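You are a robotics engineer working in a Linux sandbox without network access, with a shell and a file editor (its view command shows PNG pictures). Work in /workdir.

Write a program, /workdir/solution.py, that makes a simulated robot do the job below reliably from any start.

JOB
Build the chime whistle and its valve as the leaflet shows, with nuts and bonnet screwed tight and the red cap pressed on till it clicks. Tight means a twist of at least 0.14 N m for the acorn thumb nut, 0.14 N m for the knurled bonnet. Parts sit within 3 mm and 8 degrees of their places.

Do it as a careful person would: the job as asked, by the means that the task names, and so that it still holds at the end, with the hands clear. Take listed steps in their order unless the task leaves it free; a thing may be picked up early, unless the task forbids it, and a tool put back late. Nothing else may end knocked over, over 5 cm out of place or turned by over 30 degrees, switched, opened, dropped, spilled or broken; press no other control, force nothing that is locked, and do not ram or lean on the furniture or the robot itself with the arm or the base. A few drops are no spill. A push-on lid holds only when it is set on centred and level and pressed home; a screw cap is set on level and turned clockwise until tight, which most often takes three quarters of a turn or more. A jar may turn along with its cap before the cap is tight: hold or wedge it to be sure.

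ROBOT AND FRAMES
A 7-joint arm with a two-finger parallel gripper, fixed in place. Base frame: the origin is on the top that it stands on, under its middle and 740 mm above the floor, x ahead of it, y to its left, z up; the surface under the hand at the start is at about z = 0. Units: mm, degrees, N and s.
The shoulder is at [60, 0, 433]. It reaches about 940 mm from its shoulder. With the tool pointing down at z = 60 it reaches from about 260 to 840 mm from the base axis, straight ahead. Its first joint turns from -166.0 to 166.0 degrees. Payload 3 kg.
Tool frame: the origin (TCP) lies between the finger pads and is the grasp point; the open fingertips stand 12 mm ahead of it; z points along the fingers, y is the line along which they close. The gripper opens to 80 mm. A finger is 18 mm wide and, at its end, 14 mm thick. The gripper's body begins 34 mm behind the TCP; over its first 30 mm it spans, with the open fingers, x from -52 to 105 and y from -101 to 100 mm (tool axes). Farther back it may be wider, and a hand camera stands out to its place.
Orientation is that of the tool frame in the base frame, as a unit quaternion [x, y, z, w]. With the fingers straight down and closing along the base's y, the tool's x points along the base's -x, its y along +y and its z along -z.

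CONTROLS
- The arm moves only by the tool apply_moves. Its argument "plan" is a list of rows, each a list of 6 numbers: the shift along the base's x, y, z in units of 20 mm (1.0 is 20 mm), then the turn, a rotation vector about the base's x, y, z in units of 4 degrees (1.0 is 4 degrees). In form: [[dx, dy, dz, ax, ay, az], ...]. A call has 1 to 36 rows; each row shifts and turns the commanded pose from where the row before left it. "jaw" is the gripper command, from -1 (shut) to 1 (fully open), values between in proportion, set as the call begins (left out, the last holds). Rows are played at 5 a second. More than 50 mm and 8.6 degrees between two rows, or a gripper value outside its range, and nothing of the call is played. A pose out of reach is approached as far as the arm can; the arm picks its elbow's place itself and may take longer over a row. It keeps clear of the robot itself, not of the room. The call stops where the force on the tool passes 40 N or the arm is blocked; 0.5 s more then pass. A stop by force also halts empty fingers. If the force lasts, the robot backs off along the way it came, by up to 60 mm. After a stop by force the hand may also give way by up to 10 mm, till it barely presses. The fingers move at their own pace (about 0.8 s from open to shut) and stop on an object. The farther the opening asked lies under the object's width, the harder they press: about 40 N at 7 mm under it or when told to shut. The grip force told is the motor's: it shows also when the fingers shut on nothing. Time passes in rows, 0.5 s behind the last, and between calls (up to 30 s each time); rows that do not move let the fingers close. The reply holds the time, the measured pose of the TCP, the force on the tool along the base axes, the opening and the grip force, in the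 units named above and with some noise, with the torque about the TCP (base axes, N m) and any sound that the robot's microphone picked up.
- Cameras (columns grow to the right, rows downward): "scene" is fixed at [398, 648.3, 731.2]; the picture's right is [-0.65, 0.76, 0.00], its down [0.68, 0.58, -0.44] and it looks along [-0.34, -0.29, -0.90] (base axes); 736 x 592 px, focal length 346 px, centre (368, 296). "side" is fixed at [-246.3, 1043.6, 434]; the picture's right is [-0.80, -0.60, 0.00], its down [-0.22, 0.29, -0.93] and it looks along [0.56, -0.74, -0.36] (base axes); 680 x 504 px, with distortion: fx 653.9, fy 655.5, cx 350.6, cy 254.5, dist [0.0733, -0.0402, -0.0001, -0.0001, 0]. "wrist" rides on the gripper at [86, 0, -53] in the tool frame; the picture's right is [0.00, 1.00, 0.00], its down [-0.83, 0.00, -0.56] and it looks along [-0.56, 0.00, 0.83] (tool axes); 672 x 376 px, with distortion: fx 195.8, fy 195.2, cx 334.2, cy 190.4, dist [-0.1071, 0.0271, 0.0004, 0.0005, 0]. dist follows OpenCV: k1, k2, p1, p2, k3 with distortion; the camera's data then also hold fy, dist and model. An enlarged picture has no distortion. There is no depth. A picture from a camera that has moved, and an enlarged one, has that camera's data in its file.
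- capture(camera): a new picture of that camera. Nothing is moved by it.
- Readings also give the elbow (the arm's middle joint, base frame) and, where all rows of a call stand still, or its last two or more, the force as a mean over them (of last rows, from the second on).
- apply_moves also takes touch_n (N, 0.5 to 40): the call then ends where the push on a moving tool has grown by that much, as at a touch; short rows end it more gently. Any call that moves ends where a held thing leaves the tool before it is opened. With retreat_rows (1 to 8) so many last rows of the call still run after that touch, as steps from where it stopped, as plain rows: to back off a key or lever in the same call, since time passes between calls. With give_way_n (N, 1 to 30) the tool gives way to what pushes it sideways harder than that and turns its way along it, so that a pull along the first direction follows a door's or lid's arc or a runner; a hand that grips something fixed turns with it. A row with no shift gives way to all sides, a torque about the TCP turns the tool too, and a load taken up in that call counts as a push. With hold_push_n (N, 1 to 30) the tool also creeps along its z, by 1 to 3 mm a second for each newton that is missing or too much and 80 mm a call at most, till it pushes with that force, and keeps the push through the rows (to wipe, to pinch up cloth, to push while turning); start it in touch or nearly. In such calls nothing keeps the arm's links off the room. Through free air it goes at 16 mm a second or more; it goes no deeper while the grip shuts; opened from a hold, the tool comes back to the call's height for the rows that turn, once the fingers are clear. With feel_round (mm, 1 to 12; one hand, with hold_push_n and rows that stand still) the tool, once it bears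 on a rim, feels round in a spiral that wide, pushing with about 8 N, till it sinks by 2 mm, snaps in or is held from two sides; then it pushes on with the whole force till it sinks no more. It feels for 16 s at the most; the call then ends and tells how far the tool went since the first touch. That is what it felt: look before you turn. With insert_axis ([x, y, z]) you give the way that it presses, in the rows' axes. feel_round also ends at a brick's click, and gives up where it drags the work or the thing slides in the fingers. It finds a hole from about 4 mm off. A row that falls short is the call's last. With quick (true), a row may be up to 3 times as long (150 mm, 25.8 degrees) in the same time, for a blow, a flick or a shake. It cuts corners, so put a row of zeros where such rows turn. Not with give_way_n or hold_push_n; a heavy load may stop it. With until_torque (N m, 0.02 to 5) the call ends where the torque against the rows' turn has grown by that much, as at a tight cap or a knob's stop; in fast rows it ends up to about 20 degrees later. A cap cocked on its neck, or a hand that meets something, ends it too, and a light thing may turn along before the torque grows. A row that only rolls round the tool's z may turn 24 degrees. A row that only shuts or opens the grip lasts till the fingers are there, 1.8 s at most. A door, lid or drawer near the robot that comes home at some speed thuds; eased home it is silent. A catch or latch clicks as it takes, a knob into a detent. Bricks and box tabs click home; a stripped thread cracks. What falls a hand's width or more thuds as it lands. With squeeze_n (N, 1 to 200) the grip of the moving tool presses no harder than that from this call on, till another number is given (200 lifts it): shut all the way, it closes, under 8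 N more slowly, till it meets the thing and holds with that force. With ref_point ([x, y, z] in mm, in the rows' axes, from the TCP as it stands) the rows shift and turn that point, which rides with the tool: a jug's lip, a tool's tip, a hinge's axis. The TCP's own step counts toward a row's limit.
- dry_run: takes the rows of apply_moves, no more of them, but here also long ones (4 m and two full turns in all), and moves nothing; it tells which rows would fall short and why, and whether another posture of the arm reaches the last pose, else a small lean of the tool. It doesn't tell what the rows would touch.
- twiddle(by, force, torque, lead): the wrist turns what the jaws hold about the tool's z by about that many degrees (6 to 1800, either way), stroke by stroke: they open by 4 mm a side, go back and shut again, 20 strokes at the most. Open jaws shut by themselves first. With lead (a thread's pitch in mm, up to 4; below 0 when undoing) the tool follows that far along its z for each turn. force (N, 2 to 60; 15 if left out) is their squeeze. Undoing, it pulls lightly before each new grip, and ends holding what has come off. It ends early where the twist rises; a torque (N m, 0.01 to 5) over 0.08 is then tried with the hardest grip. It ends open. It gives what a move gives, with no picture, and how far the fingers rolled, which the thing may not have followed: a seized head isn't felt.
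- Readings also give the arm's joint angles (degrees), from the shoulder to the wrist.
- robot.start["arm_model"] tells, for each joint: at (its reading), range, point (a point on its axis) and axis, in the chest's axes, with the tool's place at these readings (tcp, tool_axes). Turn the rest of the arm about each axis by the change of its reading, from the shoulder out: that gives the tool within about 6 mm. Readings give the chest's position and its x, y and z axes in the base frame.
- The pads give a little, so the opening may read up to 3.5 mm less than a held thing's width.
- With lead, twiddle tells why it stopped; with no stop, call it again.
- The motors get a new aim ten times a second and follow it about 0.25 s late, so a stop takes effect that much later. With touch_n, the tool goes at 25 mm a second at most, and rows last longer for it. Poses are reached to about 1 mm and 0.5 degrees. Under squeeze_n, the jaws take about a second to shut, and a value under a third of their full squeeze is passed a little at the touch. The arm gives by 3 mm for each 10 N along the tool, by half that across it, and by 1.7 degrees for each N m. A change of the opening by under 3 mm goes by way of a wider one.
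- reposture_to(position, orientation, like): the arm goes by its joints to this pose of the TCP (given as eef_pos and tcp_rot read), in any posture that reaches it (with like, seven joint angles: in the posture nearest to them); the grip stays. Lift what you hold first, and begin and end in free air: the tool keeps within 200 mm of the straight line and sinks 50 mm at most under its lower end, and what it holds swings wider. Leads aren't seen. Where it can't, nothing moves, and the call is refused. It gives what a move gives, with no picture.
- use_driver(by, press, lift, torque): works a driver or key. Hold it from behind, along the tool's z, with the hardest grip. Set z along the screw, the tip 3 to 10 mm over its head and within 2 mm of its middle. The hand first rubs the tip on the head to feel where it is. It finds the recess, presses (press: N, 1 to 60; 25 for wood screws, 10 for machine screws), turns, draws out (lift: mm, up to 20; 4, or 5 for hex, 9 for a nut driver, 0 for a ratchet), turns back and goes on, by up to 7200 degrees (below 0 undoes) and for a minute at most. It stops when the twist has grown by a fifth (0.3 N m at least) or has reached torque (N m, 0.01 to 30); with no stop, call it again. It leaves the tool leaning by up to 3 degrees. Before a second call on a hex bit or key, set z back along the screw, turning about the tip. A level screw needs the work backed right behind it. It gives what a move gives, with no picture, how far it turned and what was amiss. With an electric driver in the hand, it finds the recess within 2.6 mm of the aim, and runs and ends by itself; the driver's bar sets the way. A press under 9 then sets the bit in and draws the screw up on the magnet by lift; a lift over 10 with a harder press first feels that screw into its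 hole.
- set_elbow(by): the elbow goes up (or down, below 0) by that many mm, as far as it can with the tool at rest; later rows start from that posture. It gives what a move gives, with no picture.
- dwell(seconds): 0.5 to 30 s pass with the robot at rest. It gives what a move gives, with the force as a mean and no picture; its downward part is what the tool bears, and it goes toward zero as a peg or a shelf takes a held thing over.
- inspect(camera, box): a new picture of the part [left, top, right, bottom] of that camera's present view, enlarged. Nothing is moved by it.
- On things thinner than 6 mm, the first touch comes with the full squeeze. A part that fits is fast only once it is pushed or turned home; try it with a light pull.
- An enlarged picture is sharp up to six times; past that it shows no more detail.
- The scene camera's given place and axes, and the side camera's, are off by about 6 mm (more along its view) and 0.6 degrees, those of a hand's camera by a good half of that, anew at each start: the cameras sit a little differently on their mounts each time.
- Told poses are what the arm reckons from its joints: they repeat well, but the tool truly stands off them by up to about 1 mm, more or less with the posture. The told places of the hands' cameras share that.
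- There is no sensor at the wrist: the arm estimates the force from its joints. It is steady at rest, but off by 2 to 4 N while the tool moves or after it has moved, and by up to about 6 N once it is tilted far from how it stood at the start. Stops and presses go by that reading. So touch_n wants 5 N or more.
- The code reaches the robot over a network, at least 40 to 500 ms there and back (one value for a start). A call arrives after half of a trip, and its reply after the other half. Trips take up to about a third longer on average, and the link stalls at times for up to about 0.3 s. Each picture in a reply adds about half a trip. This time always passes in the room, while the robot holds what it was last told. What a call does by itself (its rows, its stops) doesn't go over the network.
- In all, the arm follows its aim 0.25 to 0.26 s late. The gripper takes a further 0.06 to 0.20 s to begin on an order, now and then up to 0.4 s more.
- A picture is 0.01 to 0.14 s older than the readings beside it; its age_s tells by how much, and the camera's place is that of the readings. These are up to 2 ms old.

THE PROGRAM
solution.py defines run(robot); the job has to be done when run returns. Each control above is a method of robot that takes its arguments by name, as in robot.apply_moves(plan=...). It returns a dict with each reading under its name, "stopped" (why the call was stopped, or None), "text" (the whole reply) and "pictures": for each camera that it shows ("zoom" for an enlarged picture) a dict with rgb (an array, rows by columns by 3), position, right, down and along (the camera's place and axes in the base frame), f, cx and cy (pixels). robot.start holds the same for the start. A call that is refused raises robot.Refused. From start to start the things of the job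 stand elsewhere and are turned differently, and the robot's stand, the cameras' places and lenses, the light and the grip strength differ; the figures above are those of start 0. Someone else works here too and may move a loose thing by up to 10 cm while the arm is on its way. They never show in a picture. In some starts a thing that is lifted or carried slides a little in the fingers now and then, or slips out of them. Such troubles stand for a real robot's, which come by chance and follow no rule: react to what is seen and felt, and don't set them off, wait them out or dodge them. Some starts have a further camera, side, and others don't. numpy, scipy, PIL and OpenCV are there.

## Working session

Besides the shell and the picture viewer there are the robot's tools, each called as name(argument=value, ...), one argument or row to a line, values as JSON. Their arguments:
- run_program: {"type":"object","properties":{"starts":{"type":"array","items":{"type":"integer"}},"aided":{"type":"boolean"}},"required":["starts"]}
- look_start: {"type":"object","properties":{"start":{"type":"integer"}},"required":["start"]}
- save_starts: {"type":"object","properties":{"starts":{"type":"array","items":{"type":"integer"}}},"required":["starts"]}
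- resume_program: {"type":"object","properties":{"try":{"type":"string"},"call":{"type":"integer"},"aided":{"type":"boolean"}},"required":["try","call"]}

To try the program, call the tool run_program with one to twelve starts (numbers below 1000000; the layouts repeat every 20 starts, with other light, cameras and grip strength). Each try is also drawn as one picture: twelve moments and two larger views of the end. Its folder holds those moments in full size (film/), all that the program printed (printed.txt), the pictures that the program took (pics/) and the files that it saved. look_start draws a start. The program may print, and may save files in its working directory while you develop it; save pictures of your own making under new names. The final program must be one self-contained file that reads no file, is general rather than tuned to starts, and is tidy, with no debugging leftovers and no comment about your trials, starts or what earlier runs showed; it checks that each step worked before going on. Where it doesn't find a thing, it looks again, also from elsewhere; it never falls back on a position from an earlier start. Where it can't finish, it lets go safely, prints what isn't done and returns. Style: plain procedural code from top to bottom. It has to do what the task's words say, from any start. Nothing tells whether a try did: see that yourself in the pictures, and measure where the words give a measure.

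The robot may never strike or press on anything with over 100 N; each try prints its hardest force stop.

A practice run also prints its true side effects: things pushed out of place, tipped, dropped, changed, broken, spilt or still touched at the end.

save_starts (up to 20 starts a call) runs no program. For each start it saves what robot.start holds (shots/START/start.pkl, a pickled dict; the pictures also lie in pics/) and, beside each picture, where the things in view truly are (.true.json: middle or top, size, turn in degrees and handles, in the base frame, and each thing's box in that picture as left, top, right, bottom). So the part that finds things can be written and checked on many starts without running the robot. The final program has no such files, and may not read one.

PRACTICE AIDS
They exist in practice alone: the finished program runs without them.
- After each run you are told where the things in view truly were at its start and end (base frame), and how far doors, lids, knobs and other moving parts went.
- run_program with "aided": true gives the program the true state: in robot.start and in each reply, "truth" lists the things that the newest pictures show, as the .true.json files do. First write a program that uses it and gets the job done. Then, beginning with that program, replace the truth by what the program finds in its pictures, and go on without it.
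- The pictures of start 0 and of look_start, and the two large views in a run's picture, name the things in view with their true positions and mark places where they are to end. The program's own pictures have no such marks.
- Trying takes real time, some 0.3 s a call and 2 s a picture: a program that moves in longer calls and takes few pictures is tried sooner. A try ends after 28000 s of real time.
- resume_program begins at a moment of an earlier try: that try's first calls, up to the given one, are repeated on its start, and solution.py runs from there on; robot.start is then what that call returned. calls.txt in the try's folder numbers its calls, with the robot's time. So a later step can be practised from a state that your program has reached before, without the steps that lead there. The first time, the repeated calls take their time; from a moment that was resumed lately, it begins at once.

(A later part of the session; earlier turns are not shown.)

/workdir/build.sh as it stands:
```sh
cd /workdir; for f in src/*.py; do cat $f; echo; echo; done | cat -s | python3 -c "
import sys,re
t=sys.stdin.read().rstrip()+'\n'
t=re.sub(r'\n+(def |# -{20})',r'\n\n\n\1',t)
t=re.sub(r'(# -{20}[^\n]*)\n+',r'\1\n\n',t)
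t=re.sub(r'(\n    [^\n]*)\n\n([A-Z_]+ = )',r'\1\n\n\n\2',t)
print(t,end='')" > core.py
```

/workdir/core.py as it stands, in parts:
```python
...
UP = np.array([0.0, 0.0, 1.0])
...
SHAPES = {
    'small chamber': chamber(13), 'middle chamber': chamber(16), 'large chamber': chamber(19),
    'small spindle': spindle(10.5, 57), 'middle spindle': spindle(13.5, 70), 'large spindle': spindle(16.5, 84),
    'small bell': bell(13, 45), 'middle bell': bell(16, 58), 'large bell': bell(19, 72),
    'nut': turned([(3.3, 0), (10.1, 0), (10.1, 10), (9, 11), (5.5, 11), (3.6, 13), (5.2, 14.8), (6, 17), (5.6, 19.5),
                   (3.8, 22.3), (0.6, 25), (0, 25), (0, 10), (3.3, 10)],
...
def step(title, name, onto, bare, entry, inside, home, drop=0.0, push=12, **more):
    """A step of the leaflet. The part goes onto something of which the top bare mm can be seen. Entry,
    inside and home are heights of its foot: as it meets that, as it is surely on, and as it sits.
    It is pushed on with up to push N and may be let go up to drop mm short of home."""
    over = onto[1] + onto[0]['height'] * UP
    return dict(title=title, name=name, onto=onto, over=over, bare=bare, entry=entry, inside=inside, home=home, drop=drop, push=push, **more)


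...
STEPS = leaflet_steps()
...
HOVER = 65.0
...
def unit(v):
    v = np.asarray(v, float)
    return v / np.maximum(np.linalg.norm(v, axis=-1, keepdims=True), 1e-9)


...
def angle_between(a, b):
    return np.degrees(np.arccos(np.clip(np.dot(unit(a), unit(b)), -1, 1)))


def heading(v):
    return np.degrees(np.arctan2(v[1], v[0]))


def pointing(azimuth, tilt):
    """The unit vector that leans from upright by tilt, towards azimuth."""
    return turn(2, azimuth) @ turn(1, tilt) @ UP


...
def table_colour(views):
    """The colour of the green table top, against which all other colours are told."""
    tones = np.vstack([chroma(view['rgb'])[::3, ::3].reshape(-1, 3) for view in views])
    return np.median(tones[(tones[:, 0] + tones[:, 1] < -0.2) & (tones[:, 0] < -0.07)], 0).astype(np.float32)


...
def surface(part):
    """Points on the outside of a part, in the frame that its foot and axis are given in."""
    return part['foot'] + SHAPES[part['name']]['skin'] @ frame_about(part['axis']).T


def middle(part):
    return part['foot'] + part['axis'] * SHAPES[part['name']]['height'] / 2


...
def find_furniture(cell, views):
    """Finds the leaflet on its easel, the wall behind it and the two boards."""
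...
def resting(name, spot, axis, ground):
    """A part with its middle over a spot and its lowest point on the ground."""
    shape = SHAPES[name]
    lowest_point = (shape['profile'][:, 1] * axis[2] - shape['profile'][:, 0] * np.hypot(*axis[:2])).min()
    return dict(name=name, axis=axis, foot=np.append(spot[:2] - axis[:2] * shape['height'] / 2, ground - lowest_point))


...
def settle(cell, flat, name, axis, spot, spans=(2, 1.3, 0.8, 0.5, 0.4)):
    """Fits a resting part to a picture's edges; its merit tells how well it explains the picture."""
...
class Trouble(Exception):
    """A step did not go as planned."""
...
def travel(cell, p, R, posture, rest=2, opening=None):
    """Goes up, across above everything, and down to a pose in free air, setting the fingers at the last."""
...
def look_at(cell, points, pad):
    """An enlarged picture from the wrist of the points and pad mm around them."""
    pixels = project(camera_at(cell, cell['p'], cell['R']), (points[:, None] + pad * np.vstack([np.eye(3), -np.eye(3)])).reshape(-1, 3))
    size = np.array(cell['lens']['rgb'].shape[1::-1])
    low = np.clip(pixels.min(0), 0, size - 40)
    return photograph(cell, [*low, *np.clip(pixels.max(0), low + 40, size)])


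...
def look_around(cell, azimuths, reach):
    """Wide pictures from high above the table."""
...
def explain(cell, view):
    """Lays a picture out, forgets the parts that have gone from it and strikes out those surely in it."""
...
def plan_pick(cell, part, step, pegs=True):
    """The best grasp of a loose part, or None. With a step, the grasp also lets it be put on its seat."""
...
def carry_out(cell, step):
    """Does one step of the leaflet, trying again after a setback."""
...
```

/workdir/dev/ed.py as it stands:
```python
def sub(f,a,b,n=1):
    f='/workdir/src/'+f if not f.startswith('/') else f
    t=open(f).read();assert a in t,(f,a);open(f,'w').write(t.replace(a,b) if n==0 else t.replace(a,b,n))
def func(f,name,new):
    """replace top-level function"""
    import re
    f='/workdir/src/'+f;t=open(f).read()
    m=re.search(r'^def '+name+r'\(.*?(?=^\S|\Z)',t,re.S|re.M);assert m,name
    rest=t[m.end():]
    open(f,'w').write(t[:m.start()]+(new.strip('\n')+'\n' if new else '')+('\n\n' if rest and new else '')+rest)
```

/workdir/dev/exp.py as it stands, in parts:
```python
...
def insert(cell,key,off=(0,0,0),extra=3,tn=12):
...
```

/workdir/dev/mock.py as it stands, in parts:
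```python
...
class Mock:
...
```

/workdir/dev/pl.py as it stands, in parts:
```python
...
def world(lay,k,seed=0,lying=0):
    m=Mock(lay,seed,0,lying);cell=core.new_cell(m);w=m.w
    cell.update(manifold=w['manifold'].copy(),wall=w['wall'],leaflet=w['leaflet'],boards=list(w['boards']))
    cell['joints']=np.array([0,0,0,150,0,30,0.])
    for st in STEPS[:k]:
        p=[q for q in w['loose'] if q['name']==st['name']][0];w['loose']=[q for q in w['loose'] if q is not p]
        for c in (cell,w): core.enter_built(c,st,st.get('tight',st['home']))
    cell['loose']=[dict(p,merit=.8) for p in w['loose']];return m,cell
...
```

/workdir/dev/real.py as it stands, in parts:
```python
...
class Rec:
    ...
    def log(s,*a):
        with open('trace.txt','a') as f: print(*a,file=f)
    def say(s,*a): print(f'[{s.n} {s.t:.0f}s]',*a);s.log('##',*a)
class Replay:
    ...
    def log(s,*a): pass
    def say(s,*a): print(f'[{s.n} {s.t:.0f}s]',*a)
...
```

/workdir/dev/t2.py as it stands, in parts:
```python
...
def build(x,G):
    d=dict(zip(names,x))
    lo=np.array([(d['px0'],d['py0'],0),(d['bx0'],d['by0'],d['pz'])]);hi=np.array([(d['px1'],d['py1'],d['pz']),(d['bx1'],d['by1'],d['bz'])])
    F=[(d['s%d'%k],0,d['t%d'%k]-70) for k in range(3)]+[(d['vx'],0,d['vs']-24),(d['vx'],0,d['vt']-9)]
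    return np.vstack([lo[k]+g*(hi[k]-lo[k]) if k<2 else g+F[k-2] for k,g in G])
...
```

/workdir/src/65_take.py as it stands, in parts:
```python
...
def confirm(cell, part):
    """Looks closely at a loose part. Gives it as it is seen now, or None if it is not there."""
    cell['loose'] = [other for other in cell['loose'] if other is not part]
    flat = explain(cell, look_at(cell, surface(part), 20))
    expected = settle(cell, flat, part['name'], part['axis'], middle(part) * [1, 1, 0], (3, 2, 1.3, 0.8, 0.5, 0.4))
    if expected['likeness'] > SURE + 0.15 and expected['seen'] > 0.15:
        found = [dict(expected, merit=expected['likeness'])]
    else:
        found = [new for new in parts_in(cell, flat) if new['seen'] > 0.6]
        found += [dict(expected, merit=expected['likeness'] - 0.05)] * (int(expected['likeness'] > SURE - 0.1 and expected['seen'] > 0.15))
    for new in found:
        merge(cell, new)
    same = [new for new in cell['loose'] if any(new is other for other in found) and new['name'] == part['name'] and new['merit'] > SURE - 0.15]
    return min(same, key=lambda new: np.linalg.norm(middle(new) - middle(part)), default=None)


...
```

```bash
cd /workdir; export OMP_NUM_THREADS=1; sed -n 60,200p src/47_parts.py; cat src/32_colour.py src/35_models.py
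```

```text
    nearness = max(1, 0.77 * view['p'][2] / max(view['p'][2] - 82, 0.3 * view['p'][2]))
    for colour, (least, most) in COLOURS.items():
        mask = sample(colours(cell, view)[colour], pixels)
        stretch = (mask > 0.2) | (colour != 'brass') & ~in_picture(view, pixels, 1)
        expanse = cv2.morphologyEx(stretch.astype(np.uint8), cv2.MORPH_OPEN, disc(int(most * nearness) | 1))
        mask *= 1 - cv2.dilate(expanse * in_picture(view, pixels, 1), disc(9))
        flat[colour] = cv2.morphologyEx(mask * known, cv2.MORPH_CLOSE, disc(least + 2))
    flat['steel'] *= 1 - cv2.dilate(np.maximum(flat['brass'], flat['red']), disc(5))
    return flat


def silhouette(flat, part):
    """The patch of table that a part hides, as a small mask and the place of its corner."""
    eye = flat['view']['p']
    shadows = [eye[:2] + (body - eye)[:, :2] * eye[2] / (eye[2] - body[:, 2:]) - flat['origin'] for body in bodies(part)]
    corner = np.floor(np.vstack(shadows).min(0)).astype(int) - 5
    mask = np.zeros((np.vstack(shadows).max(0).astype(int) - corner + 7)[::-1].clip(1, 400), np.float32)
    for shadow in shadows:
        cv2.fillConvexPoly(mask, cv2.convexHull(np.rint((shadow - corner) * 8).astype(np.int32)), 1, cv2.LINE_8, 3)
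    return mask, corner


def window(image, corner, size):
    """A piece of an image, with zeros where it reaches beyond the image."""
    return cv2.warpAffine(image, np.array([[1, 0, -corner[0]], [0, 1, -corner[1]]], float), (int(size[1]), int(size[0])))


def coverage(flat, part):
    """How much of a part's outline is in sight, is filled by its colour, and is overrun by it."""
    mask, corner = silhouette(flat, part)
    colour, known = (window(flat[key], corner, mask.shape) for key in (SHAPES[part['name']]['colour'], 'known'))
    rim = (cv2.dilate(mask, np.ones((7, 7))) - cv2.dilate(mask, np.ones((3, 3)))) * known
    seen = (mask * known).sum()
    return seen / mask.sum(), (mask * known * colour).sum() / (seen + 1), (rim * colour).sum() / (rim.sum() + 1)


def match_outline(cell, flat, colour, name, axis, spot, reach):
    """Shifts a part by up to reach mm to where its outline covers most of a colour."""
    part = resting(name, spot, axis, ground_under(cell, spot))
    mask, corner = silhouette(flat, part)
    gains = cv2.matchTemplate(window(colour, corner - reach, np.add(mask.shape, 2 * reach)), mask, cv2.TM_CCORR)
    shift = np.array(np.unravel_index(gains.argmax(), gains.shape)[::-1]) - reach
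    return gains.max(), spot + np.append(shift, 0) * (1 - middle(part)[2] / flat['view']['p'][2])


def fit_resting(views, name, spot, axis, ground, spans):
    """Fits the place of a part at rest, and the direction of one that lies on its side."""
    def pose_of(values):
        part = resting(name, spot + np.append(values[:2], 0), pointing(heading(axis) + values[2], angle_between(axis, UP) + values[3]), ground)
        return part['foot'], part['axis']
    prior = [3, 3, 10, SHAPES[name]['sway']] if abs(axis[2]) < 0.99 else [3, 3, 0.01, 0.01]
    values, support, _ = fit_edges(views, part_model(SHAPES[name], pose_of), np.zeros(4), prior, spans)
    foot, axis = pose_of(values)
    return dict(name=name, foot=foot, axis=axis), support


def settle(cell, flat, name, axis, spot, spans=(2, 1.3, 0.8, 0.5, 0.4)):
    """Fits a resting part to a picture's edges; its merit tells how well it explains the picture."""
    best, first = dict(merit=-1), ground_under(cell, spot)
    ray = middle(resting(name, spot, axis, first)) - flat['view']['p']
    for ground in {ground_under(cell, spot + 9 * np.append(way, 0)) for way in CIRCLE[::3]}:
        part, support = fit_resting([flat['view']], name, spot + ray * (ground - first) / ray[2], axis, ground, spans)
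        seen, filled, overrun = coverage(flat, part)
        merit = min(support / SHAPES[name]['crisp'], max(support, 0.7)) * min(1, filled / SHAPES[name]['filled']) * (1 - overrun)
        merit *= (1 if can_rest(cell, part, ground) else 0.75) * (1 if axis[2] > 0.99 else 0.92)
        if merit * min(1, seen + 0.15) > best['merit']:
            best = dict(part, merit=merit * min(1, seen + 0.15), likeness=merit, seen=seen)
    return best


def identify(cell, flat, colour, blob):
    """The part that best explains a patch of one colour."""
    rows, columns = np.nonzero(blob)
    gains, eye = {}, flat['view']['p']
    centre = np.append(flat['origin'] + [columns.mean(), rows.mean()], 0)
    reach, guesses = int(min(max(np.ptp(rows), np.ptp(columns)) / 2, 45)) + 6, []
    for name, shape in SHAPES.items():
        if shape['colour'] == colour:
            gains[name] = (flat[colour] - 0.45 * shape['filled']) * flat['known']
            for axis in stances(shape):
                spot = centre + (eye - centre) * middle(resting(name, centre, axis, ground_under(cell, centre)))[2] / eye[2]
                score, spot = match_outline(cell, flat, gains[name], name, axis, spot * [1, 1, 0], reach)
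                guesses.append((score * (1.1 if axis[2] > 0.99 else 1), spot, name, axis))
    guesses.sort(key=lambda guess: -guess[0])
    tried, best = [], dict(merit=0)
    for score, spot, name, axis in guesses:
        sure = best['merit'] > SURE + 0.1
        if len(tried) >= (8 if sure else 14) or score < (0.7 if sure else 0.3) * guesses[0][0]:
            break
        if all(name != other or np.dot(axis, way) < 0.8 for other, way in tried):
            tried.append((name, axis))
            part = settle(cell, flat, name, axis, match_outline(cell, flat, gains[name], name, axis, spot, 6)[1])
            best = max(best, part, key=lambda found: found['merit'])
    return best


def blobs(flat, colour):
    """The patches of one colour that nothing accounts for yet, the largest first."""
    mask = cv2.morphologyEx((flat[colour] * flat['known'] > 0.4).astype(np.uint8), cv2.MORPH_OPEN, disc(COLOURS[colour][0]))
    _, labels, stats, _ = cv2.connectedComponentsWithStats(mask)
    return [labels == k for k in 1 + np.argsort(-stats[1:, 4]) if stats[k, 4] > (30 if colour == 'steel' else 100)]


def account_for(flat, part):
    mask, corner = silhouette(flat, part)
    flat['known'] *= 1 - window(cv2.dilate(mask, np.ones((7, 7))), -corner, flat['known'].shape)


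def parts_in(cell, flat):
    """The parts in a picture that nothing accounts for yet."""
    found = []
    for colour in COLOURS:
        for blob in blobs(flat, colour)[:8]:
            for _ in range(4):
                rest = [piece for piece in blobs(flat, colour) if (piece & blob).any()]
                part = identify(cell, flat, colour, rest[0]) if rest else dict(merit=0)
                if part['merit'] < DOUBTFUL:
                    break
                found.append(part)
                account_for(flat, part)
    return found
# ---------------------------------------------------------------- colours

def ramp(values, zero, one):
    return np.clip((values - zero) / (one - zero), 0, 1)


def chroma(rgb):
    """Red and blue against green, and green itself, as logarithms."""
    log = np.log(cv2.GaussianBlur(rgb.astype(np.float32), (0, 0), 0.9) + 6)
    return np.dstack([log[..., 0] - log[..., 1], log[..., 2] - log[..., 1], log[..., 1]])


def table_colour(views):
    """The colour of the green table top, against which all other colours are told."""
    tones = np.vstack([chroma(view['rgb'])[::3, ::3].reshape(-1, 3) for view in views])
    return np.median(tones[(tones[:, 0] + tones[:, 1] < -0.2) & (tones[:, 0] < -0.07)], 0).astype(np.float32)


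def colours(cell, view):
    """How much each pixel looks like each material, from 0 to 1."""
    if 'colours' not in view:
        red, blue, light = np.moveaxis(chroma(view['rgb']) - cell['green'], 2, 0)
        yellow = ramp(blue, -0.11, -0.22) * ramp(red, 0.0, 0.08)
        plain = ramp(blue, 0.16, 0.07) * (1 - yellow)
        grey = ramp(blue, 0.07, 0.16) * ramp(red, 0.48, 0.34)
        rust = ramp(red, 0.47, 0.55) * ramp(blue, 0.04, -0.04)
        view['colours'] = dict(table=plain * ramp(red, 0.22, 0.1), wood=plain * ramp(red, 0.22, 0.32) * (1 - rust), grey=grey,
                               paper=grey * ramp(light, -0.15, 0.1), steel=grey * ramp(light, -1.1, -0.6),
                               brass=np.maximum(yellow, rust), red=ramp(red, 0.55, 0.9) * ramp(blue, -0.2, -0.05))
    return view['colours']
def manifold_edges(cell, eye):
    """The edges of the manifold and of what is built on it that can be seen from the eye, in its own frame."""
    things = FITTINGS + [(SHAPES[part['name']], part['foot']) for part in cell['built']]
    edges = [box_edges(low, high, 4, eye) for low, high in (PLATE, BAR)]
    edges = [(points[points[:, 2] > box[0, 2]], ways[points[:, 2] > box[0, 2]]) for (points, ways), box in zip(edges, (PLATE, BAR))]
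    edges += [outline(shape, foot, UP, eye, 1.2) for shape, foot in things]
    points, tangents = (np.vstack(column) for column in zip(*edges))
    owner = np.repeat(np.arange(len(edges)), [len(edge[0]) for edge in edges]) - 2
    hidden = crosses_box(points, eye, BAR[0] + 0.5, BAR[1] - 0.5)
    for k, (shape, foot) in enumerate(things):
        hidden |= (owner != k) & behind_part(shape, foot, UP, points, eye)
    return points[~hidden], tangents[~hidden]


def fit_manifold(cell, views, pose, prior, spans, keep=None):
    """Fits the manifold's x, y, yaw and z and the six figures of the camera's mounting error."""
    def model(view, values):
        correct(view, values[4:])
        points, tangents = manifold_edges(cell, relative(values, view['p']) - values[3] * UP)

        def reproject(other):
            return project(correct(dict(view), other[4:]), placed(other, points) + other[3] * UP)
        return placed(values, points) + values[3] * UP, tangents @ turn(2, values[2]).T, reproject
    return fit_edges(views, model, np.concatenate([pose[:3], [0], cell['error']]), prior, spans, keep)


def fit_part(views, part, prior, spans, frame=None, keep=None):
    """Fits a part's middle (three figures, along frame) and the turn of its axis about frame's axes."""
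    shape, centre = SHAPES[part['name']], middle(part)
    frame = np.eye(3) if frame is None else frame

    def pose_of(values):
        axis = spin(frame @ values[3:]) @ part['axis']
        return centre + frame @ values[:3] - axis * shape['height'] / 2, axis
    values, support, _ = fit_edges(views, part_model(shape, pose_of), np.zeros(6), prior, spans, keep)
    foot, axis = pose_of(values)
    return dict(part, foot=foot, axis=axis), support
```

```bash
cd /workdir; export OMP_NUM_THREADS=1; cat src/30_camera.py src/45_furniture.py; head -20 "/tmp/o_11.txt"
```

```text
# ---------------------------------------------------------------- pictures

def as_view(picture):
    """A picture with its camera: told_p and told_R as reported, p and R as corrected."""
    axes = np.array([picture['right'], picture['down'], picture['along']], float)
    u, _, vt = np.linalg.svd(axes)
    place = np.array(picture['position'], float)
    return dict(rgb=np.asarray(picture['rgb']), p=place, R=u @ vt, told_p=place, told_R=u @ vt,
                f=np.array([picture['f'], picture.get('fy', picture['f'])], float),
                c=np.array([picture['cx'], picture['cy']], float) - 0.5, dist=picture.get('dist'))


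def correct(view, error):
    """Applies a mounting error (shift in mm, turn in degrees, both in the camera's axes)."""
    view['p'] = view['told_p'] + error[:3] @ view['told_R']
    view['R'] = spin(error[3:]) @ view['told_R']
    return view


def project(view, points):
    """Pixel places of points; those behind the camera come to lie far outside the picture."""
    q = (np.asarray(points, float) - view['p']) @ view['R'].T
    xy = q[..., :2] / np.maximum(q[..., 2:], 1e-3)
    if view['dist'] is not None:
        r2 = np.minimum((xy ** 2).sum(-1, keepdims=True), 4.0)
        xy = xy * (1 + view['dist'][0] * r2 + view['dist'][1] * r2 ** 2)
    return np.clip(xy * view['f'] + view['c'], -2e4, 2e4)


def sight(view, pixels):
    """Unit rays through pixels."""
    seen = (np.asarray(pixels, float) - view['c']) / view['f']
    xy = seen
    if view['dist'] is not None:
        for _ in range(12):
            r2 = np.minimum((xy ** 2).sum(-1, keepdims=True), 4.0)
            xy = seen / (1 + view['dist'][0] * r2 + view['dist'][1] * r2 ** 2)
    return unit(xy @ view['R'][:2] + view['R'][2])


def at_height(view, pixels, z):
    rays = sight(view, pixels)
    return view['p'] + rays * ((z - view['p'][2]) / np.minimum(rays[..., 2:], -1e-3))


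def in_picture(view, pixels, border=0):
    height, width = view['rgb'].shape[:2]
    return np.all((pixels >= border) & (pixels <= [width - 1 - border, height - 1 - border]), -1)


def sample(image, pixels):
    """Interpolated values of an image at pixel places; zero outside it."""
    flat = pixels.reshape(-1, 2).astype(np.float32)
    count = len(flat)
    flat = np.vstack([flat, np.zeros((-count % 512 + 512, 2), np.float32)]).reshape(-1, 512, 2)
    values = cv2.remap(image, flat, None, cv2.INTER_LINEAR)
    return values.reshape((-1,) + image.shape[2:])[:count].reshape(pixels.shape[:-1] + image.shape[2:])


def gradients(view):
    """Colour gradients in which changes of hue count for more than changes of brightness."""
    if 'gradients' not in view:
        log = np.log(cv2.GaussianBlur(view['rgb'].astype(np.float32), (0, 0), 1.2) + 12)
        tone = np.dstack([0.6 * log.mean(2), 1.5 * (log[..., 0] - log[..., 1]), log[..., 2] - log[..., :2].mean(2)])
        view['gradients'] = [cv2.Sobel(tone, cv2.CV_32F, dx, 1 - dx, scale=0.125) for dx in (1, 0)]
    return view['gradients']


# ---------------------------------------------------------------- fitting models to edges

def outline(shape, foot, axis, eye, step=1.0):
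    """Points on the edges of a turned part that can be seen from the eye, and their directions."""
    frame = frame_about(axis, eye - foot + 1e-6)
    far, _, high = (eye - foot) @ frame
    profile, normal = shape['profile'], shape['normal']
    points, tangents = [], []
    for k, (r, h) in enumerate(profile):
        phi = np.linspace(0, 2 * np.pi, max(12, int(2 * np.pi * r / step)), endpoint=False)
        facing = [n[0] * (far * np.cos(phi) - r) + n[1] * (high - h) > 0 for n in (normal[k - 1], normal[k])]
        phi = phi[(facing[0] | facing[1]) if shape['sharp'][k] else (facing[0] != facing[1]) & (r > 0.5)]
        points.append(np.column_stack([r * np.cos(phi), r * np.sin(phi), np.full(len(phi), h)]))
        tangents.append(np.column_stack([-np.sin(phi), np.cos(phi), 0 * phi]))
        dr, dh = profile[(k + 1) % len(profile)] - profile[k]
        cosine = (r * normal[k, 0] - normal[k, 1] * (high - h)) / (far * normal[k, 0] + 1e-9)
        if dh > 0 and abs(cosine) < 1:
            count = max(1, int(np.hypot(dr, dh) / step))
            share = (np.arange(count)[:, None] + 0.5) / count
            for sine in (np.sqrt(1 - cosine ** 2), -np.sqrt(1 - cosine ** 2)):
                way = np.array([dr * cosine, dr * sine, dh])
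                points.append([r * cosine, r * sine, h] + share * way)
                tangents.append(np.tile(unit(way), (count, 1)))
    points, tangents = np.vstack(points), np.vstack(tangents)
    reach = np.arange(0.8, np.hypot(2 * shape['radius'], shape['height']), 0.7)
    path = points[:, None] + unit([far, 0, high] - points)[:, None] * reach[:, None]
    rows = np.clip(np.rint(path[..., 2] * 10 + 1).astype(int), 0, shape['solid'].shape[0] - 1)
    columns = np.minimum(np.rint(np.hypot(path[..., 0], path[..., 1]) * 10).astype(int), shape['solid'].shape[1] - 1)
    clear = ~shape['solid'][rows, columns].any(1)
    return foot + points[clear] @ frame.T, tangents[clear] @ frame.T


def edge_profiles(view, points, tangents, span):
    """Edge strength across model edges, span mm to either side of each."""
    pixels = project(view, points)
    along = unit(project(view, points + 0.2 * tangents) - pixels)
    across = along[:, ::-1] * [1, -1]
    scale = view['f'][0] / np.median((points - view['p']) @ view['R'][2])
    offsets = np.arange(-int(span * scale) - 3, int(span * scale) + 4, 1.0)
    spots = pixels[:, None] + offsets[:, None] * across[:, None]
    slope = 0
    for slide in (-2, 0, 2):
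        gx, gy = (sample(g, spots + slide * along[:, None]) for g in gradients(view))
        slope = slope + gx * across[:, None, :1] + gy * across[:, None, 1:]
    strength = np.linalg.norm(slope, axis=2) / 3 * in_picture(view, spots, 3)
    return pixels, across, offsets, strength, scale


def fit_edges(views, model, start, prior, spans, keep=None):
    """Fits parameters so that the model's edges lie on the pictures' edges.

    model(view, values) gives visible edge points, their directions and a function that projects
    those points for other values. prior holds how far each value may be expected to stray from
    start; spans are the search widths in mm, round by round. Gives the values, the share of the
    model's edges that found support, and the values' standard errors."""
    values, prior = np.array(start, float), np.array(prior, float)
    support, normal = 0.0, np.diag(prior ** -2)
    for span in spans:
        rows = []
        for view in views:
            points, tangents, reproject = model(view, values)
            use = in_picture(view, project(view, points), 4) & ~behind_hand(view, points)
            if keep is not None:
                use &= keep(view, points)
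            if use.sum() < 8:
                continue
            pixels, across, offsets, strength, scale = edge_profiles(view, points[use], tangents[use], 2 * span)
            left, middle, right = strength[:, :-2], strength[:, 1:-1], strength[:, 2:]
            peak = (middle > left) & (middle >= right)
            where = offsets[1:-1] + 0.5 * np.clip((right - left) / np.maximum(2 * middle - left - right, 1e-6), -1, 1)
            worth = peak * middle ** 2 / (middle ** 2 + EDGE_CONTRAST ** 2)
            jacobian = np.stack([((reproject(values + 0.01 * e)[use] - pixels) * across).sum(1) / 0.01
                                 for e in np.eye(len(values))], 1)
            rows.append((jacobian / scale, where / scale, worth, np.full(len(pixels), np.hypot(span, 0.7 / scale))))
        if not rows:
            return values, 0.0, prior
        change = np.zeros(len(values))
        for _ in range(5):
            normal, pull, found = np.diag(prior ** -2), (start - values) / prior ** 2, []
            for jacobian, where, worth, width in rows:
                vote = worth * np.exp(-0.5 * ((where - (jacobian @ change)[:, None]) / width[:, None]) ** 2)
                found.append(vote.max(1))
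                vote = vote / (vote.sum(1, keepdims=True) + 0.3) / (8 * width[:, None] ** 2)
                normal += jacobian.T @ (jacobian * vote.sum(1)[:, None])
                pull += jacobian.T @ (vote * where).sum(1)
            change = np.linalg.solve(normal, pull)
        values = values + change
        support = np.concatenate(found).mean()
    return values, support, np.sqrt(np.diag(np.linalg.inv(normal)))


def behind_hand(view, points):
    """Whether the fingers or the gripper's body hide points in a picture from the wrist."""
    hidden = np.zeros(points.shape[:-1], bool)
    if 'tool' in view:
        p, R, opening = view['tool']
        local, eye = (points - p) @ R, (view['p'] - p) @ R
        for low, high in hand_boxes(opening)[:7]:
            hidden |= crosses_box(local, eye, low - 0.7, high + 0.7)
    return hidden


def paint(view, image, points, value):
    """Fills the outline of a convex body, or of as much of it as lies before the camera."""
    depth = (points - view['p']) @ view['R'][2] - 8
    a, b = np.nonzero((depth[:, None] > 0) & (depth < 0))
    points = np.vstack([points[depth > 0], points[a] + (points[b] - points[a]) * (depth[a] / (depth[a] - depth[b]))[:, None]])
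    if len(points):
        cv2.fillConvexPoly(image, cv2.convexHull(np.rint(project(view, points)).astype(np.int32)), value)


def uncovered(view):
    """A mask of the pixels that do not show the hand."""
    if 'uncovered' not in view:
        view['uncovered'] = np.ones(view['rgb'].shape[:2], np.float32)
        p, R, opening = view['tool']
        for low, high in hand_boxes(opening)[:7]:
            paint(view, view['uncovered'], p + box_edges(low - 1.5, high + 1.5, 10)[0] @ R.T, 0)
    return view['uncovered']


def part_model(shape, pose_of, step=1.0):
    """The edge model of a turned part whose foot and axis are pose_of(values)."""
    def model(view, values):
        foot, axis = pose_of(values)
        points, tangents = outline(shape, foot, axis, view['p'], step)

        def reproject(other):
            new_foot, new_axis = pose_of(other)
            return project(view, new_foot + (points - foot) + np.cross(np.cross(axis, new_axis), points - foot))
        return points, tangents, reproject
    return model


def best_shift(view, points, tangents, span):
    """The shift across the line of sight, of up to span mm, that lays edges best on the picture."""
    use = in_picture(view, project(view, points), 4) & ~behind_hand(view, points)
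    if use.sum() < 8:
        return np.zeros(3)
    points = points[use]
    pixels = project(view, points)
    across = unit(project(view, points + 0.2 * tangents[use]) - pixels)[:, ::-1] * [1, -1]
    scale = view['f'][0] / np.median((points - view['p']) @ view['R'][2])
    steps = np.arange(-span * scale, span * scale + 1, max(1.5, span * scale / 24))
    shifts = np.stack(np.meshgrid(steps, steps), -1).reshape(-1, 2)
    every = max(1, len(pixels) // 200)
    gx, gy = (sample(g, pixels[::every] + shifts[:, None]) for g in gradients(view))
    strength = ((gx * across[::every, :1] + gy * across[::every, 1:]) ** 2).sum(2)
    other = ((gx * across[::every, 1:] - gy * across[::every, :1]) ** 2).sum(2)
    score = (strength / (strength + 3 * other + EDGE_CONTRAST ** 2)).mean(1)
    return shifts[score.argmax()] / scale @ view['R'][:2]
# ---------------------------------------------------------------- finding the big things

def disc(size):
    return cv2.getStructuringElement(cv2.MORPH_ELLIPSE, (size, size))


def from_above(cell, views, colour, z):
    """A map of one material at height z, put together from several pictures."""
    points = np.dstack([MAP, np.full(MAP.shape[:2], float(z))])
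    total, weights = 0.4e-4, 1e-4
    for view in views:
        pixels = project(view, points)
        weight = (sample(uncovered(view), pixels) > 0.99) * (600 / np.linalg.norm(points - view['p'], axis=2)) ** 6
        total, weights = total + weight * sample(colours(cell, view)[colour], pixels), weights + weight
    return (total / weights).astype(np.float32)


def best_place(patches, yaws, allowed):
    """The pose (x, y, yaw) at which rectangular patches, each with its own map, add up to most."""
    count = int(max(np.hypot(*np.abs(box).max(0)) for _, box in patches) / MAP_STEP) + 1
    offsets = MAP_STEP * np.dstack(np.meshgrid(*[np.arange(-count, count + 1)] * 2))
    crop = tuple(slice(max(0, index.min() - count), index.max() + count) for index in np.nonzero(allowed))
    best = (-np.inf, None)
    for yaw in yaws:
        local, kernels = offsets @ turn(2, yaw)[:2, :2], {}
        for layer, (low, high) in patches:
            inside = np.all((local > low) & (local < high), 2).astype(np.float32)
            kernels[id(layer)] = layer, kernels.get(id(layer), (0, 0))[1] + inside / (inside.sum() * len(patches))
        score = allowed[crop] * sum(cv2.filter2D(layer[crop], -1, kernel, borderType=cv2.BORDER_CONSTANT) for layer, kernel in kernels.values())
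        if score.max() > best[0]:
            best = score.max(), np.append(MAP[crop].reshape(-1, 2)[score.argmax()], yaw)
    return best


def strips(half_x, half_y, inner, outer):
    """Four strips along the sides of a rectangle, from inner to outer mm outside it."""
    return [np.array(box) * side for side in (1, -1) for box in (
        [(half_x + inner, -half_y), (half_x + outer, half_y)][::side], [(-half_x, half_y + inner), (half_x, half_y + outer)][::side])]


def near(place, reach):
    return np.linalg.norm(MAP - place[:2], axis=2) < reach


def fit_leaflet(views, pose, spans):
    points, tangents = (column @ turn(1, LEAFLET_LEAN).T for column in box_edges(*LEAFLET, 8))

    def model(view, values):
        return placed(values, points), tangents @ turn(2, values[2]).T, lambda other: project(view, placed(other, points))
    return fit_edges(views, model, pose, [10, 10, 3], spans)[0]


def fit_board(views, pose, prior, spans):
    """Fits a board to its upper edges and, in enlarged pictures, to its lower ones too."""
    def model(view, values):
        points, tangents = box_edges(*BOARD, 5, relative(values, view['p']))
        use = points[:, 2] > (-1 if view['dist'] is None else 9)
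        return placed(values, points[use]), tangents[use] @ turn(2, values[2]).T, lambda other: project(view, placed(other, points[use]))
    values, support, _ = fit_edges(views, model, pose, prior, spans)
    return values if support > 0.5 else pose


def find_manifold(cell, views, allowed, least):
    """The manifold's place, with its two ends not yet told apart; None if it is not in the pictures."""
    ground = from_above(cell, views, 'table', 0) + from_above(cell, views, 'wood', 10)
    plate, bar = from_above(cell, views, 'grey', PLATE[1, 2]), from_above(cell, views, 'brass', BAR[1, 2])
    patches = [(plate, box) for box in strips(*PLATE[1, :2], -20, -3)[1::2]] + [(bar, np.array([(-85, -11), (85, 11)]))] * 2
    score, pose = best_place(patches + [(ground, box) for box in strips(*PLATE[1, :2], 6, 22)], np.arange(0, 180, 5), allowed)
    return pose if score > least else None


def find_furniture(cell, views):
    """Finds the leaflet on its easel, the wall behind it and the two boards."""
    table, wood, paper = (from_above(cell, views, *layer) for layer in (('table', 0), ('wood', BOARD[1, 2]), ('paper', 0)))
    ground, half = table + wood, LEAFLET[1, 1]
    patches = [(paper, np.array([(2, y), (22, y + half / 2)])) for y in np.arange(-2, 2) * half / 2]
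    patches += [(ground, np.array([(-22, -half), (-3, half)]))] * 3
    patches += [(ground, np.array([(-5, y), (10, y + 25)])) for y in (-half - 35, half + 10)]
    away = heading(cell['manifold'] - SHOULDER)
    facing = [best_place(patches, [yaw], near(placed([*cell['manifold'][:2], yaw], [230, 0, 0]), 210)) for yaw in away + np.arange(-90, 91, 3)]
    score, pose = max(facing, key=lambda found: found[0])
    cell['leaflet'] = fit_leaflet(views, pose, [20, 14, 10, 7, 5, 3, 2]) if score > 0.6 else None
    patches = [(table, np.array([(-25, -520), (0, 520)])), (1 - ground, np.array([(0, -520), (25, 520)]))]
    behind = placed(pose, [WALL, 0, 0])
    cell['wall'] = best_place(patches, pose[2] + np.arange(-12, 13), near(behind, 130))[1]
    top = cv2.morphologyEx((ground > 0.3).astype(np.uint8), cv2.MORPH_CLOSE, disc(25)) & near(cell['manifold'], 900)
    level = np.dstack([MAP, np.zeros(MAP.shape[:2])])
    sheet = relative(pose, level)
    top &= (relative(cell['wall'], level)[..., 0] < 0) & ((sheet[..., 0] < 10) | (np.abs(sheet[..., 1]) > half))
    cell['table'], cell['boards'] = (top & (box_distance(MAP, *STAND[:, :2]) > -40)).astype(np.float32), []
    allowed = near(cell['manifold'], 600)
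    for _ in range(2):
        patches = [(wood, box) for box in strips(*BOARD[1, :2], -30, -2)] + [(table, box) for box in strips(*BOARD[1, :2], 2, 16)]
        score, pose = best_place(patches, np.arange(0, 180, 4), allowed)
        if score > 0.55:
            cell['boards'].append(pose)
            allowed &= ~near(pose, 220)
   [down] nut [275.08 224.94  12.5 ] 0
   [down] nut [ -25.04 -399.94   12.47] 0
   [down] cap [  74.95 -549.94   30.96] 90
   [seat] small chamber [ 0.02 -0.03] 34.0 0.0 lean 0 turned None
  223s cpu  69 p53 small chamber: done
   [seat] middle chamber [ 0.02 -0.04] 46.0 0.0 lean 0 turned None
  249s cpu  73 p59 middle chamber: done
   [down] large chamber [341.19 -96.32  47.94] 23
  292s cpu  86 p68 large chamber: the large chamber is not on its seat
  384s cpu  98 p91 large chamber: the large chamber is not in sight
  457s cpu 109 p107 large chamber: the large chamber is not in sight
  530s cpu 119 p124 large chamber: the large chamber is not in sight
  617s cpu 130 p142 large chamber: the large chamber is not in sight
  696s cpu 141 p161 large chamber: the large chamber is not in sight
  772s cpu 152 p177 large chamber: the large chamber is not in sight
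  854s cpu 164 p194 large chamber: the large chamber is not in sight
  929s cpu 174 p210 large chamber: the large chamber is not in sight
   [noway] [694. -17. 286.] [ -2.  23.  -1. 111.  14.  43. -77.] [ 222. -472.  261.] [  2.  29. -67. 131.   6.  46. 108.] [(True, True), (True, True), (True, True), (True, True)]
 1001s cpu 186 p228 large chamber: the large chamber is not in sight
 1074s cpu 198 p244 large chamber: the large chamber is not in sight
```

```bash
cd /workdir; export OMP_NUM_THREADS=1; cat > dev/st.py <<'E'
"""one step in the mock: st.py layout step [seed] [lying] [attempts]"""
import sys;sys.path.insert(0,'/workdir/dev')
from pl import *
def ready(lay,k,seed=0,lying=0):
    m,cell=world(lay,k,seed,lying)
    cell['joints']=m.q;g=Mock(lay);views=look_around(cell,(-60,0,60),350);cell['green']=table_colour(views)
    keep={k:cell[k] for k in('leaflet','wall','boards')};find_furniture(cell,views);cell.update(keep);return m,cell
if __name__=='__main__':
    a=[float(x) for x in sys.argv[1:]]+[0,0,0,0];m,cell=ready(int(a[0]),int(a[1]),int(a[2]),a[3]);n=[0]
    def pr(*x):
        print(f'{m.t:5.0f}s cpu{time.process_time():4.0f} p{m.pics}',*x,flush=True);n[0]+=1
        if n[0]>=(a[4] or 4): sys.exit()
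    core.print=pr;cf=core.confirm;tk=core.take
    def confirm_(c,p):
        r=cf(c,p);t=min(m.w['loose'],key=lambda q:np.linalg.norm(middle(q)-middle(p)))
        print('  confirm',m.pics,p['name'],'true',t['name'],t['foot'],t['axis'],'seen',r and (r['foot'],r['axis'],round(r['merit'],2)));return r
    def take_(c,p,plan):
        print('  take',plan['key'],plan['p']);tk(c,p,plan);h=c['held'];t=m.w['held'];print('  held',h['foot'],h['axis'],round(h['look']['support'],2),'true',t['foot'],t['axis'])
    core.confirm=confirm_;core.take=take_
    core.carry_out(cell,STEPS[int(a[1])]);print('ok',m.t)
E
rm -f /tmp/m*.jpg; PICS=1 timeout 250 python3 dev/st.py 0 0 0 0 2 & timeout 250 python3 dev/st.py 11 2 > /tmp/b.txt 2>&1; wait; cat /tmp/b.txt
```

```text
  confirm 4 plunger true plunger [295.22 171.99   8.45] [ 0.4  -0.91 -0.12] seen None
   14s cpu   7 p4 small chamber: the plunger is not where it was
  confirm 7 plunger true plunger [295.22 171.99   8.45] [ 0.4  -0.91 -0.12] seen None
   34s cpu  30 p7 small chamber: the plunger is not where it was
  confirm 4 nut true nut [253. -57.   0.] [0. 0. 1.] seen (array([253.06, -56.95,   0.  ]), array([ 0., -0.,  1.]), np.float64(0.73))
  take (0, (10.3, 20.2), 0, 6) [253.06 -56.95  16.3 ]
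  held [-0.04 -0.04 16.3 ] [ 0.  0. -1.] 0.69 true [-0.06  0.   16.3 ] [ 0.  0. -1.]
   [down] nut [274.96 224.99  12.5 ] 0
  confirm 8 nut true nut [ 380. -221.    0.] [0. 0. 1.] seen (array([ 379.94, -221.  ,    0.  ]), array([-0., -0.,  1.]), np.float64(0.75))
  take (-12, (10.3, 20.2), 0, 8) [ 379.11 -219.56   18.13]
  held [ 2.16 -0.03 18.04] [-0.21  0.   -0.98] 0.73 true [ 2.12  0.   18.08] [-0.21  0.   -0.98]
   [down] nut [ -25.   -400.06   12.47] 0
  confirm 12 cap true cap [ 223.05 -299.44   25.  ] [-0. -0. -1.] seen (array([ 223.11, -299.51,   25.  ]), array([-0.,  0., -1.]), np.float64(0.78))
  take (154, (4, 22), 0, 8) [ 224.02 -302.9    28.19]
  held [-1.75 -0.02  4.41] [0.44 0.   0.9 ] 0.71 true [-1.83  0.    4.44] [ 0.44 -0.    0.9 ]
   [down] cap [  75.   -550.02   30.91] 90
  confirm 16 large chamber true large chamber [386.86 189.06   6.9 ] [ 0.58 -0.48  0.65] seen (array([390.43, 188.5 ,   4.84]), array([ 0.4 , -0.46,  0.8 ]), np.float64(0.41))
  confirm 17 large chamber true large chamber [386.86 189.06   6.9 ] [ 0.58 -0.48  0.65] seen (array([391.74, 187.13,   3.97]), array([ 0.32, -0.38,  0.87]), np.float64(0.45))
  take (40, (16.5, 38), 0, 6) [395.6  180.88  24.12]
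  held [-10.54   0.01  18.69] [ 0.64 -0.   -0.77] 0.6 true [-15.01   0.    14.65] [ 0.87 -0.   -0.49]
   [down] large chamber [341.49 -95.53  47.87] 20
  163s cpu  41 p24 large chamber: the large chamber is not on its seat
  240s cpu  54 p46 large chamber: the large chamber is not in sight
  319s cpu  63 p62 large chamber: the large chamber is not in sight
  399s cpu  72 p78 large chamber: the large chamber is not in sight
```

```bash
cd /workdir; export OMP_NUM_THREADS=1; cp /tmp/m004.jpg /tmp/a4.jpg; rm /tmp/m*.jpg;  PICS=1 timeout 250 python3 dev/st.py 11 2 0 0 1 >/dev/null; python3 -c "
import cv2,numpy as np
ims=[cv2.imread(f) for f in ['/tmp/a4.jpg','/tmp/m016.jpg','/tmp/m017.jpg','/tmp/m018.jpg']]
cv2.imwrite('/tmp/g.jpg',np.vstack([np.hstack(ims[:2]),np.hstack(ims[2:])]))"
```

```text
(no output)
```

View /tmp/g.jpg

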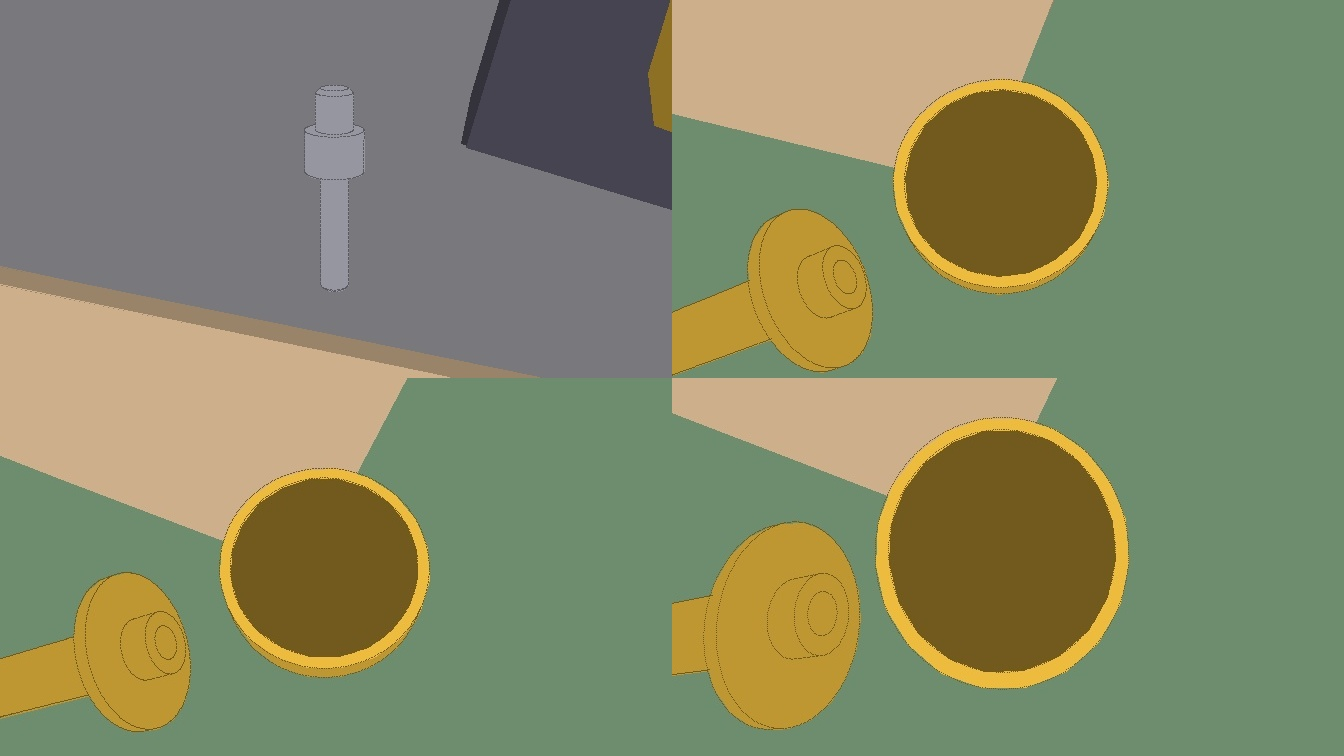

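```bash
cd /workdir; export OMP_NUM_THREADS=1; cat > /tmp/e.py <<'E'
import sys;sys.path.insert(0,'/workdir/dev')
from ed import *
sub('30_camera.py',"    return np.clip(xy * view['f'] + view['c'], -2e4, 2e4)","    return xy * view['f'] / np.maximum(np.abs(xy * view['f']).max(-1, keepdims=True) / 2e4, 1) + view['c']")
sub('47_parts.py','''    def pose_of(values):
        part = resting(name, spot + np.append(values[:2], 0), pointing(heading(axis) + values[2], angle_between(axis, UP) + values[3]), ground)
        return part['foot'], part['axis']
    prior = [3, 3, 10, SHAPES[name]['sway']] if abs(axis[2]) < 0.99 else [3, 3, 0.01, 0.01]
''','''    lying = abs(axis[2]) < 0.99
    tilt, prior = (SHAPES[name]['rest'], [3, 3, 10, SHAPES[name]['sway']]) if lying else (180 * (axis[2] < 0), [3, 3, 0.01, 0.01])

    def pose_of(values):
        part = resting(name, spot + np.append(values[:2], 0), pointing(heading(axis) + values[2], tilt + values[3]), ground)
        return part['foot'], part['axis']
''')
E
python3 /tmp/e.py; sh build.sh
cat > dev/tail.py <<'E'


# ---- practice tracing
import os, pickle, time
def pack(r):
    r=dict(r)
    if 'pictures' in r: r['pictures']={k:dict(v,rgb=cv2.imencode('.png',np.asarray(v['rgb']))[1]) for k,v in r['pictures'].items() if k in('wrist','zoom')}
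    return r
E
sed -n '/^class Rec:/,/^class Replay:/p' dev/real.py | head -n -1 >> dev/tail.py
cat >> dev/tail.py <<'E'
_run,_carry,_print=run,carry_out,print
def run(robot):
    global carry_out,print
    np.set_printoptions(precision=2,suppress=True,linewidth=200)
    robot=Rec(robot);robot.say=lambda *a:(_print(f'[{robot.n} {robot.t:.0f}s]',*a),robot.log('##',*a));t0=time.time();n=[0]
    ks=SUBSET.get(int(os.getcwd().split('start')[-1]) if 'start' in os.getcwd() else -1)
    def print(*a):
        if ': done' in a[0]: robot.log('##',*a);n[0]=0;return
        robot.say(*a);n[0]+=1
        if n[0]==MAXTROUBLE: raise Trouble('dev: too many tries')
    def carry_out(cell,step):
        k=[s['title'] for s in STEPS].index(step['title'])
        if ks is not None and k not in ks: return
        if time.time()-t0>BUDGET: raise Trouble('dev: out of time')
        pickle.dump({k:v for k,v in cell.items() if k!='robot'},open(f'state_{k}_{robot.n}.pkl','wb'))
        _carry(cell,step)
    _run(robot)
    robot.say('end, real',round(time.time()-t0),'cpu',round(time.process_time()))
E
cat > mk.sh <<'E'
# mk.sh [subset] [maxtrouble] [budget]: self-contained traced solution
cd /workdir; sh build.sh; (cat core.py dev/tail.py; echo "SUBSET,MAXTROUBLE,BUDGET=${1:-dict()},${2:-8},${3:-4200}") > solution.py; mkdir -p cores; cp core.py cores/core_$(ls runs | tail -1 | cut -c1-3)_next.py
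E
sh mk.sh; tail -5 solution.py; (timeout 280 python3 dev/st.py 0 0 0 0 2 & timeout 280 python3 dev/st.py 11 2 0 0 1 > /tmp/b.txt 2>&1; wait; tail -5 /tmp/b.txt)
```

```text
        pickle.dump({k:v for k,v in cell.items() if k!='robot'},open(f'state_{k}_{robot.n}.pkl','wb'))
        _carry(cell,step)
    _run(robot)
    robot.say('end, real',round(time.time()-t0),'cpu',round(time.process_time()))
SUBSET,MAXTROUBLE,BUDGET=dict(),8,4200
  confirm 4 plunger true plunger [295.22 171.99   8.45] [ 0.4  -0.91 -0.12] seen (array([295.15, 172.  ,   8.43]), array([ 0.4 , -0.91, -0.12]), np.float64(0.79))
  take (-64, (14, 12.4), np.float64(-5.5), 8) [300.63 159.51  16.44]
  held [ 7.11 -0.02 14.1 ] [-0.9   0.   -0.44] 0.78 true [ 7.06  0.   14.11] [-0.9  -0.   -0.44]
   [down] plunger [ 525.03 -125.01    5.72] 97
  confirm 8 small chamber true small chamber [125. 365.   0.] [0. 0. 1.] seen (array([124.99, 364.96,   0.  ]), array([0., 0., 1.]), np.float64(0.78))
  take (0, (16.5, 26), 0, 3) [124.99 364.96  19.5 ]
  held [ 0.03 -0.02 19.5 ] [-0.  0. -1.] 0.82 true [-0.03  0.   19.5 ] [-0.  0. -1.]
   [seat] small chamber [0.05 0.1 ] 34.0 0.0 lean 0 turned None
ok 67.28715056710541
  confirm 17 large chamber true large chamber [386.86 189.06   6.9 ] [ 0.58 -0.48  0.65] seen (array([391.75, 186.98,   3.94]), array([ 0.32, -0.38,  0.87]), np.float64(0.45))
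  take (40, (16.5, 38), 0, 6) [395.6  180.85  24.13]
  held [-10.54   0.    18.66] [ 0.64 -0.   -0.77] 0.6 true [-15.09   0.    14.6 ] [ 0.87 -0.   -0.49]
   [down] large chamber [341.49 -95.54  47.81] 21
  162s cpu  48 p24 large chamber: the large chamber is not on its seat
```

```bash
cd /workdir; export OMP_NUM_THREADS=1; ls runs | tail -3; wc -l core.py solution.py; python3 -c "import ast;ast.parse(open('solution.py').read());print('parses')"; grep -n "^import\|^from\|/workdir" solution.py; grep -n "2e4" core.py; pgrep -af mock.py
cat > /tmp/t2.py <<'E'
import sys;sys.path.insert(0,'/workdir/dev')
from st import *
m,cell=ready(11,2);p=[q for q in cell['loose'] if q['name']=='large chamber'][0]
pl=plan_pick(cell,p,STEPS[2]);travel(cell,pl['p']+HOVER*pl['way'],pl['R'],pl['posture'],opening=pl['opening'])
cell['loose']=[o for o in cell['loose'] if o is not p]
flat=explain(cell,look_at(cell,surface(p),20));v=flat['view'];print('true',p['axis'],'sight',unit(v['p']-middle(p)))
for spans in((3,2,1.3,.8,.5,.4),(1.3,.8,.5,.4),(.5,.4)):
    e=settle(cell,flat,p['name'],p['axis'],middle(p)*[1,1,0],spans);print(spans,e['axis'],e['likeness'],e['seen'])
E
timeout 200 python3 /tmp/t2.py
```

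```text
020_start21
020_start31
021_start20
  2059 core.py
  2103 solution.py
  4162 total
parses
3:from functools import lru_cache, reduce
5:import cv2
6:import numpy as np
7:from scipy.spatial.distance import cdist
8:from scipy.spatial.transform import Rotation
2063:import os, pickle, time
275:    return xy * view['f'] / np.maximum(np.abs(xy * view['f']).max(-1, keepdims=True) / 2e4, 1) + view['c']
true [ 0.58 -0.48  0.65] sight [ 0.45 -0.37  0.81]
(3, 2, 1.3, 0.8, 0.5, 0.4) [ 0.45 -0.43  0.78] 0.39886273687366786 1.0
(1.3, 0.8, 0.5, 0.4) [ 0.58 -0.48  0.65] 0.49921940942759857 1.0
(0.5, 0.4) [ 0.58 -0.49  0.65] 0.5050575888510304 1.0
```

```bash
cd /workdir; export OMP_NUM_THREADS=1; cat > /tmp/e.py <<'E'
import sys;sys.path.insert(0,'/workdir/dev')
from ed import *
sub('65_take.py',"    expected = settle(cell, flat, part['name'], part['axis'], middle(part) * [1, 1, 0], (3, 2, 1.3, 0.8, 0.5, 0.4))\n",
"""    fits = [settle(cell, flat, part['name'], part['axis'], middle(part) * [1, 1, 0], spans) for spans in ((3, 2) + FINE_SPANS[:5], FINE_SPANS[1:5])]
    expected = max(fits, key=lambda fit: fit['likeness'])
""")
E
python3 /tmp/e.py; sh mk.sh; timeout 280 python3 dev/st.py 11 2 0 0 1 2>&1 | tail -5
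```

```text
  confirm 16 large chamber true large chamber [386.86 189.06   6.9 ] [ 0.58 -0.48  0.65] seen (array([386.88, 189.12,   7.04]), array([ 0.59, -0.49,  0.65]), np.float64(0.44))
  take (48, (16.5, 38), 0, 8) [396.72 180.93  25.71]
  held [-12.06   0.01  19.31] [ 0.74  0.   -0.67] 0.62 true [-12.23   0.    19.18] [ 0.74 -0.   -0.67]
   [seat] large chamber [0.09 0.19] 2.0 0.4 lean 48 turned None
ok 152.83345333982822
```

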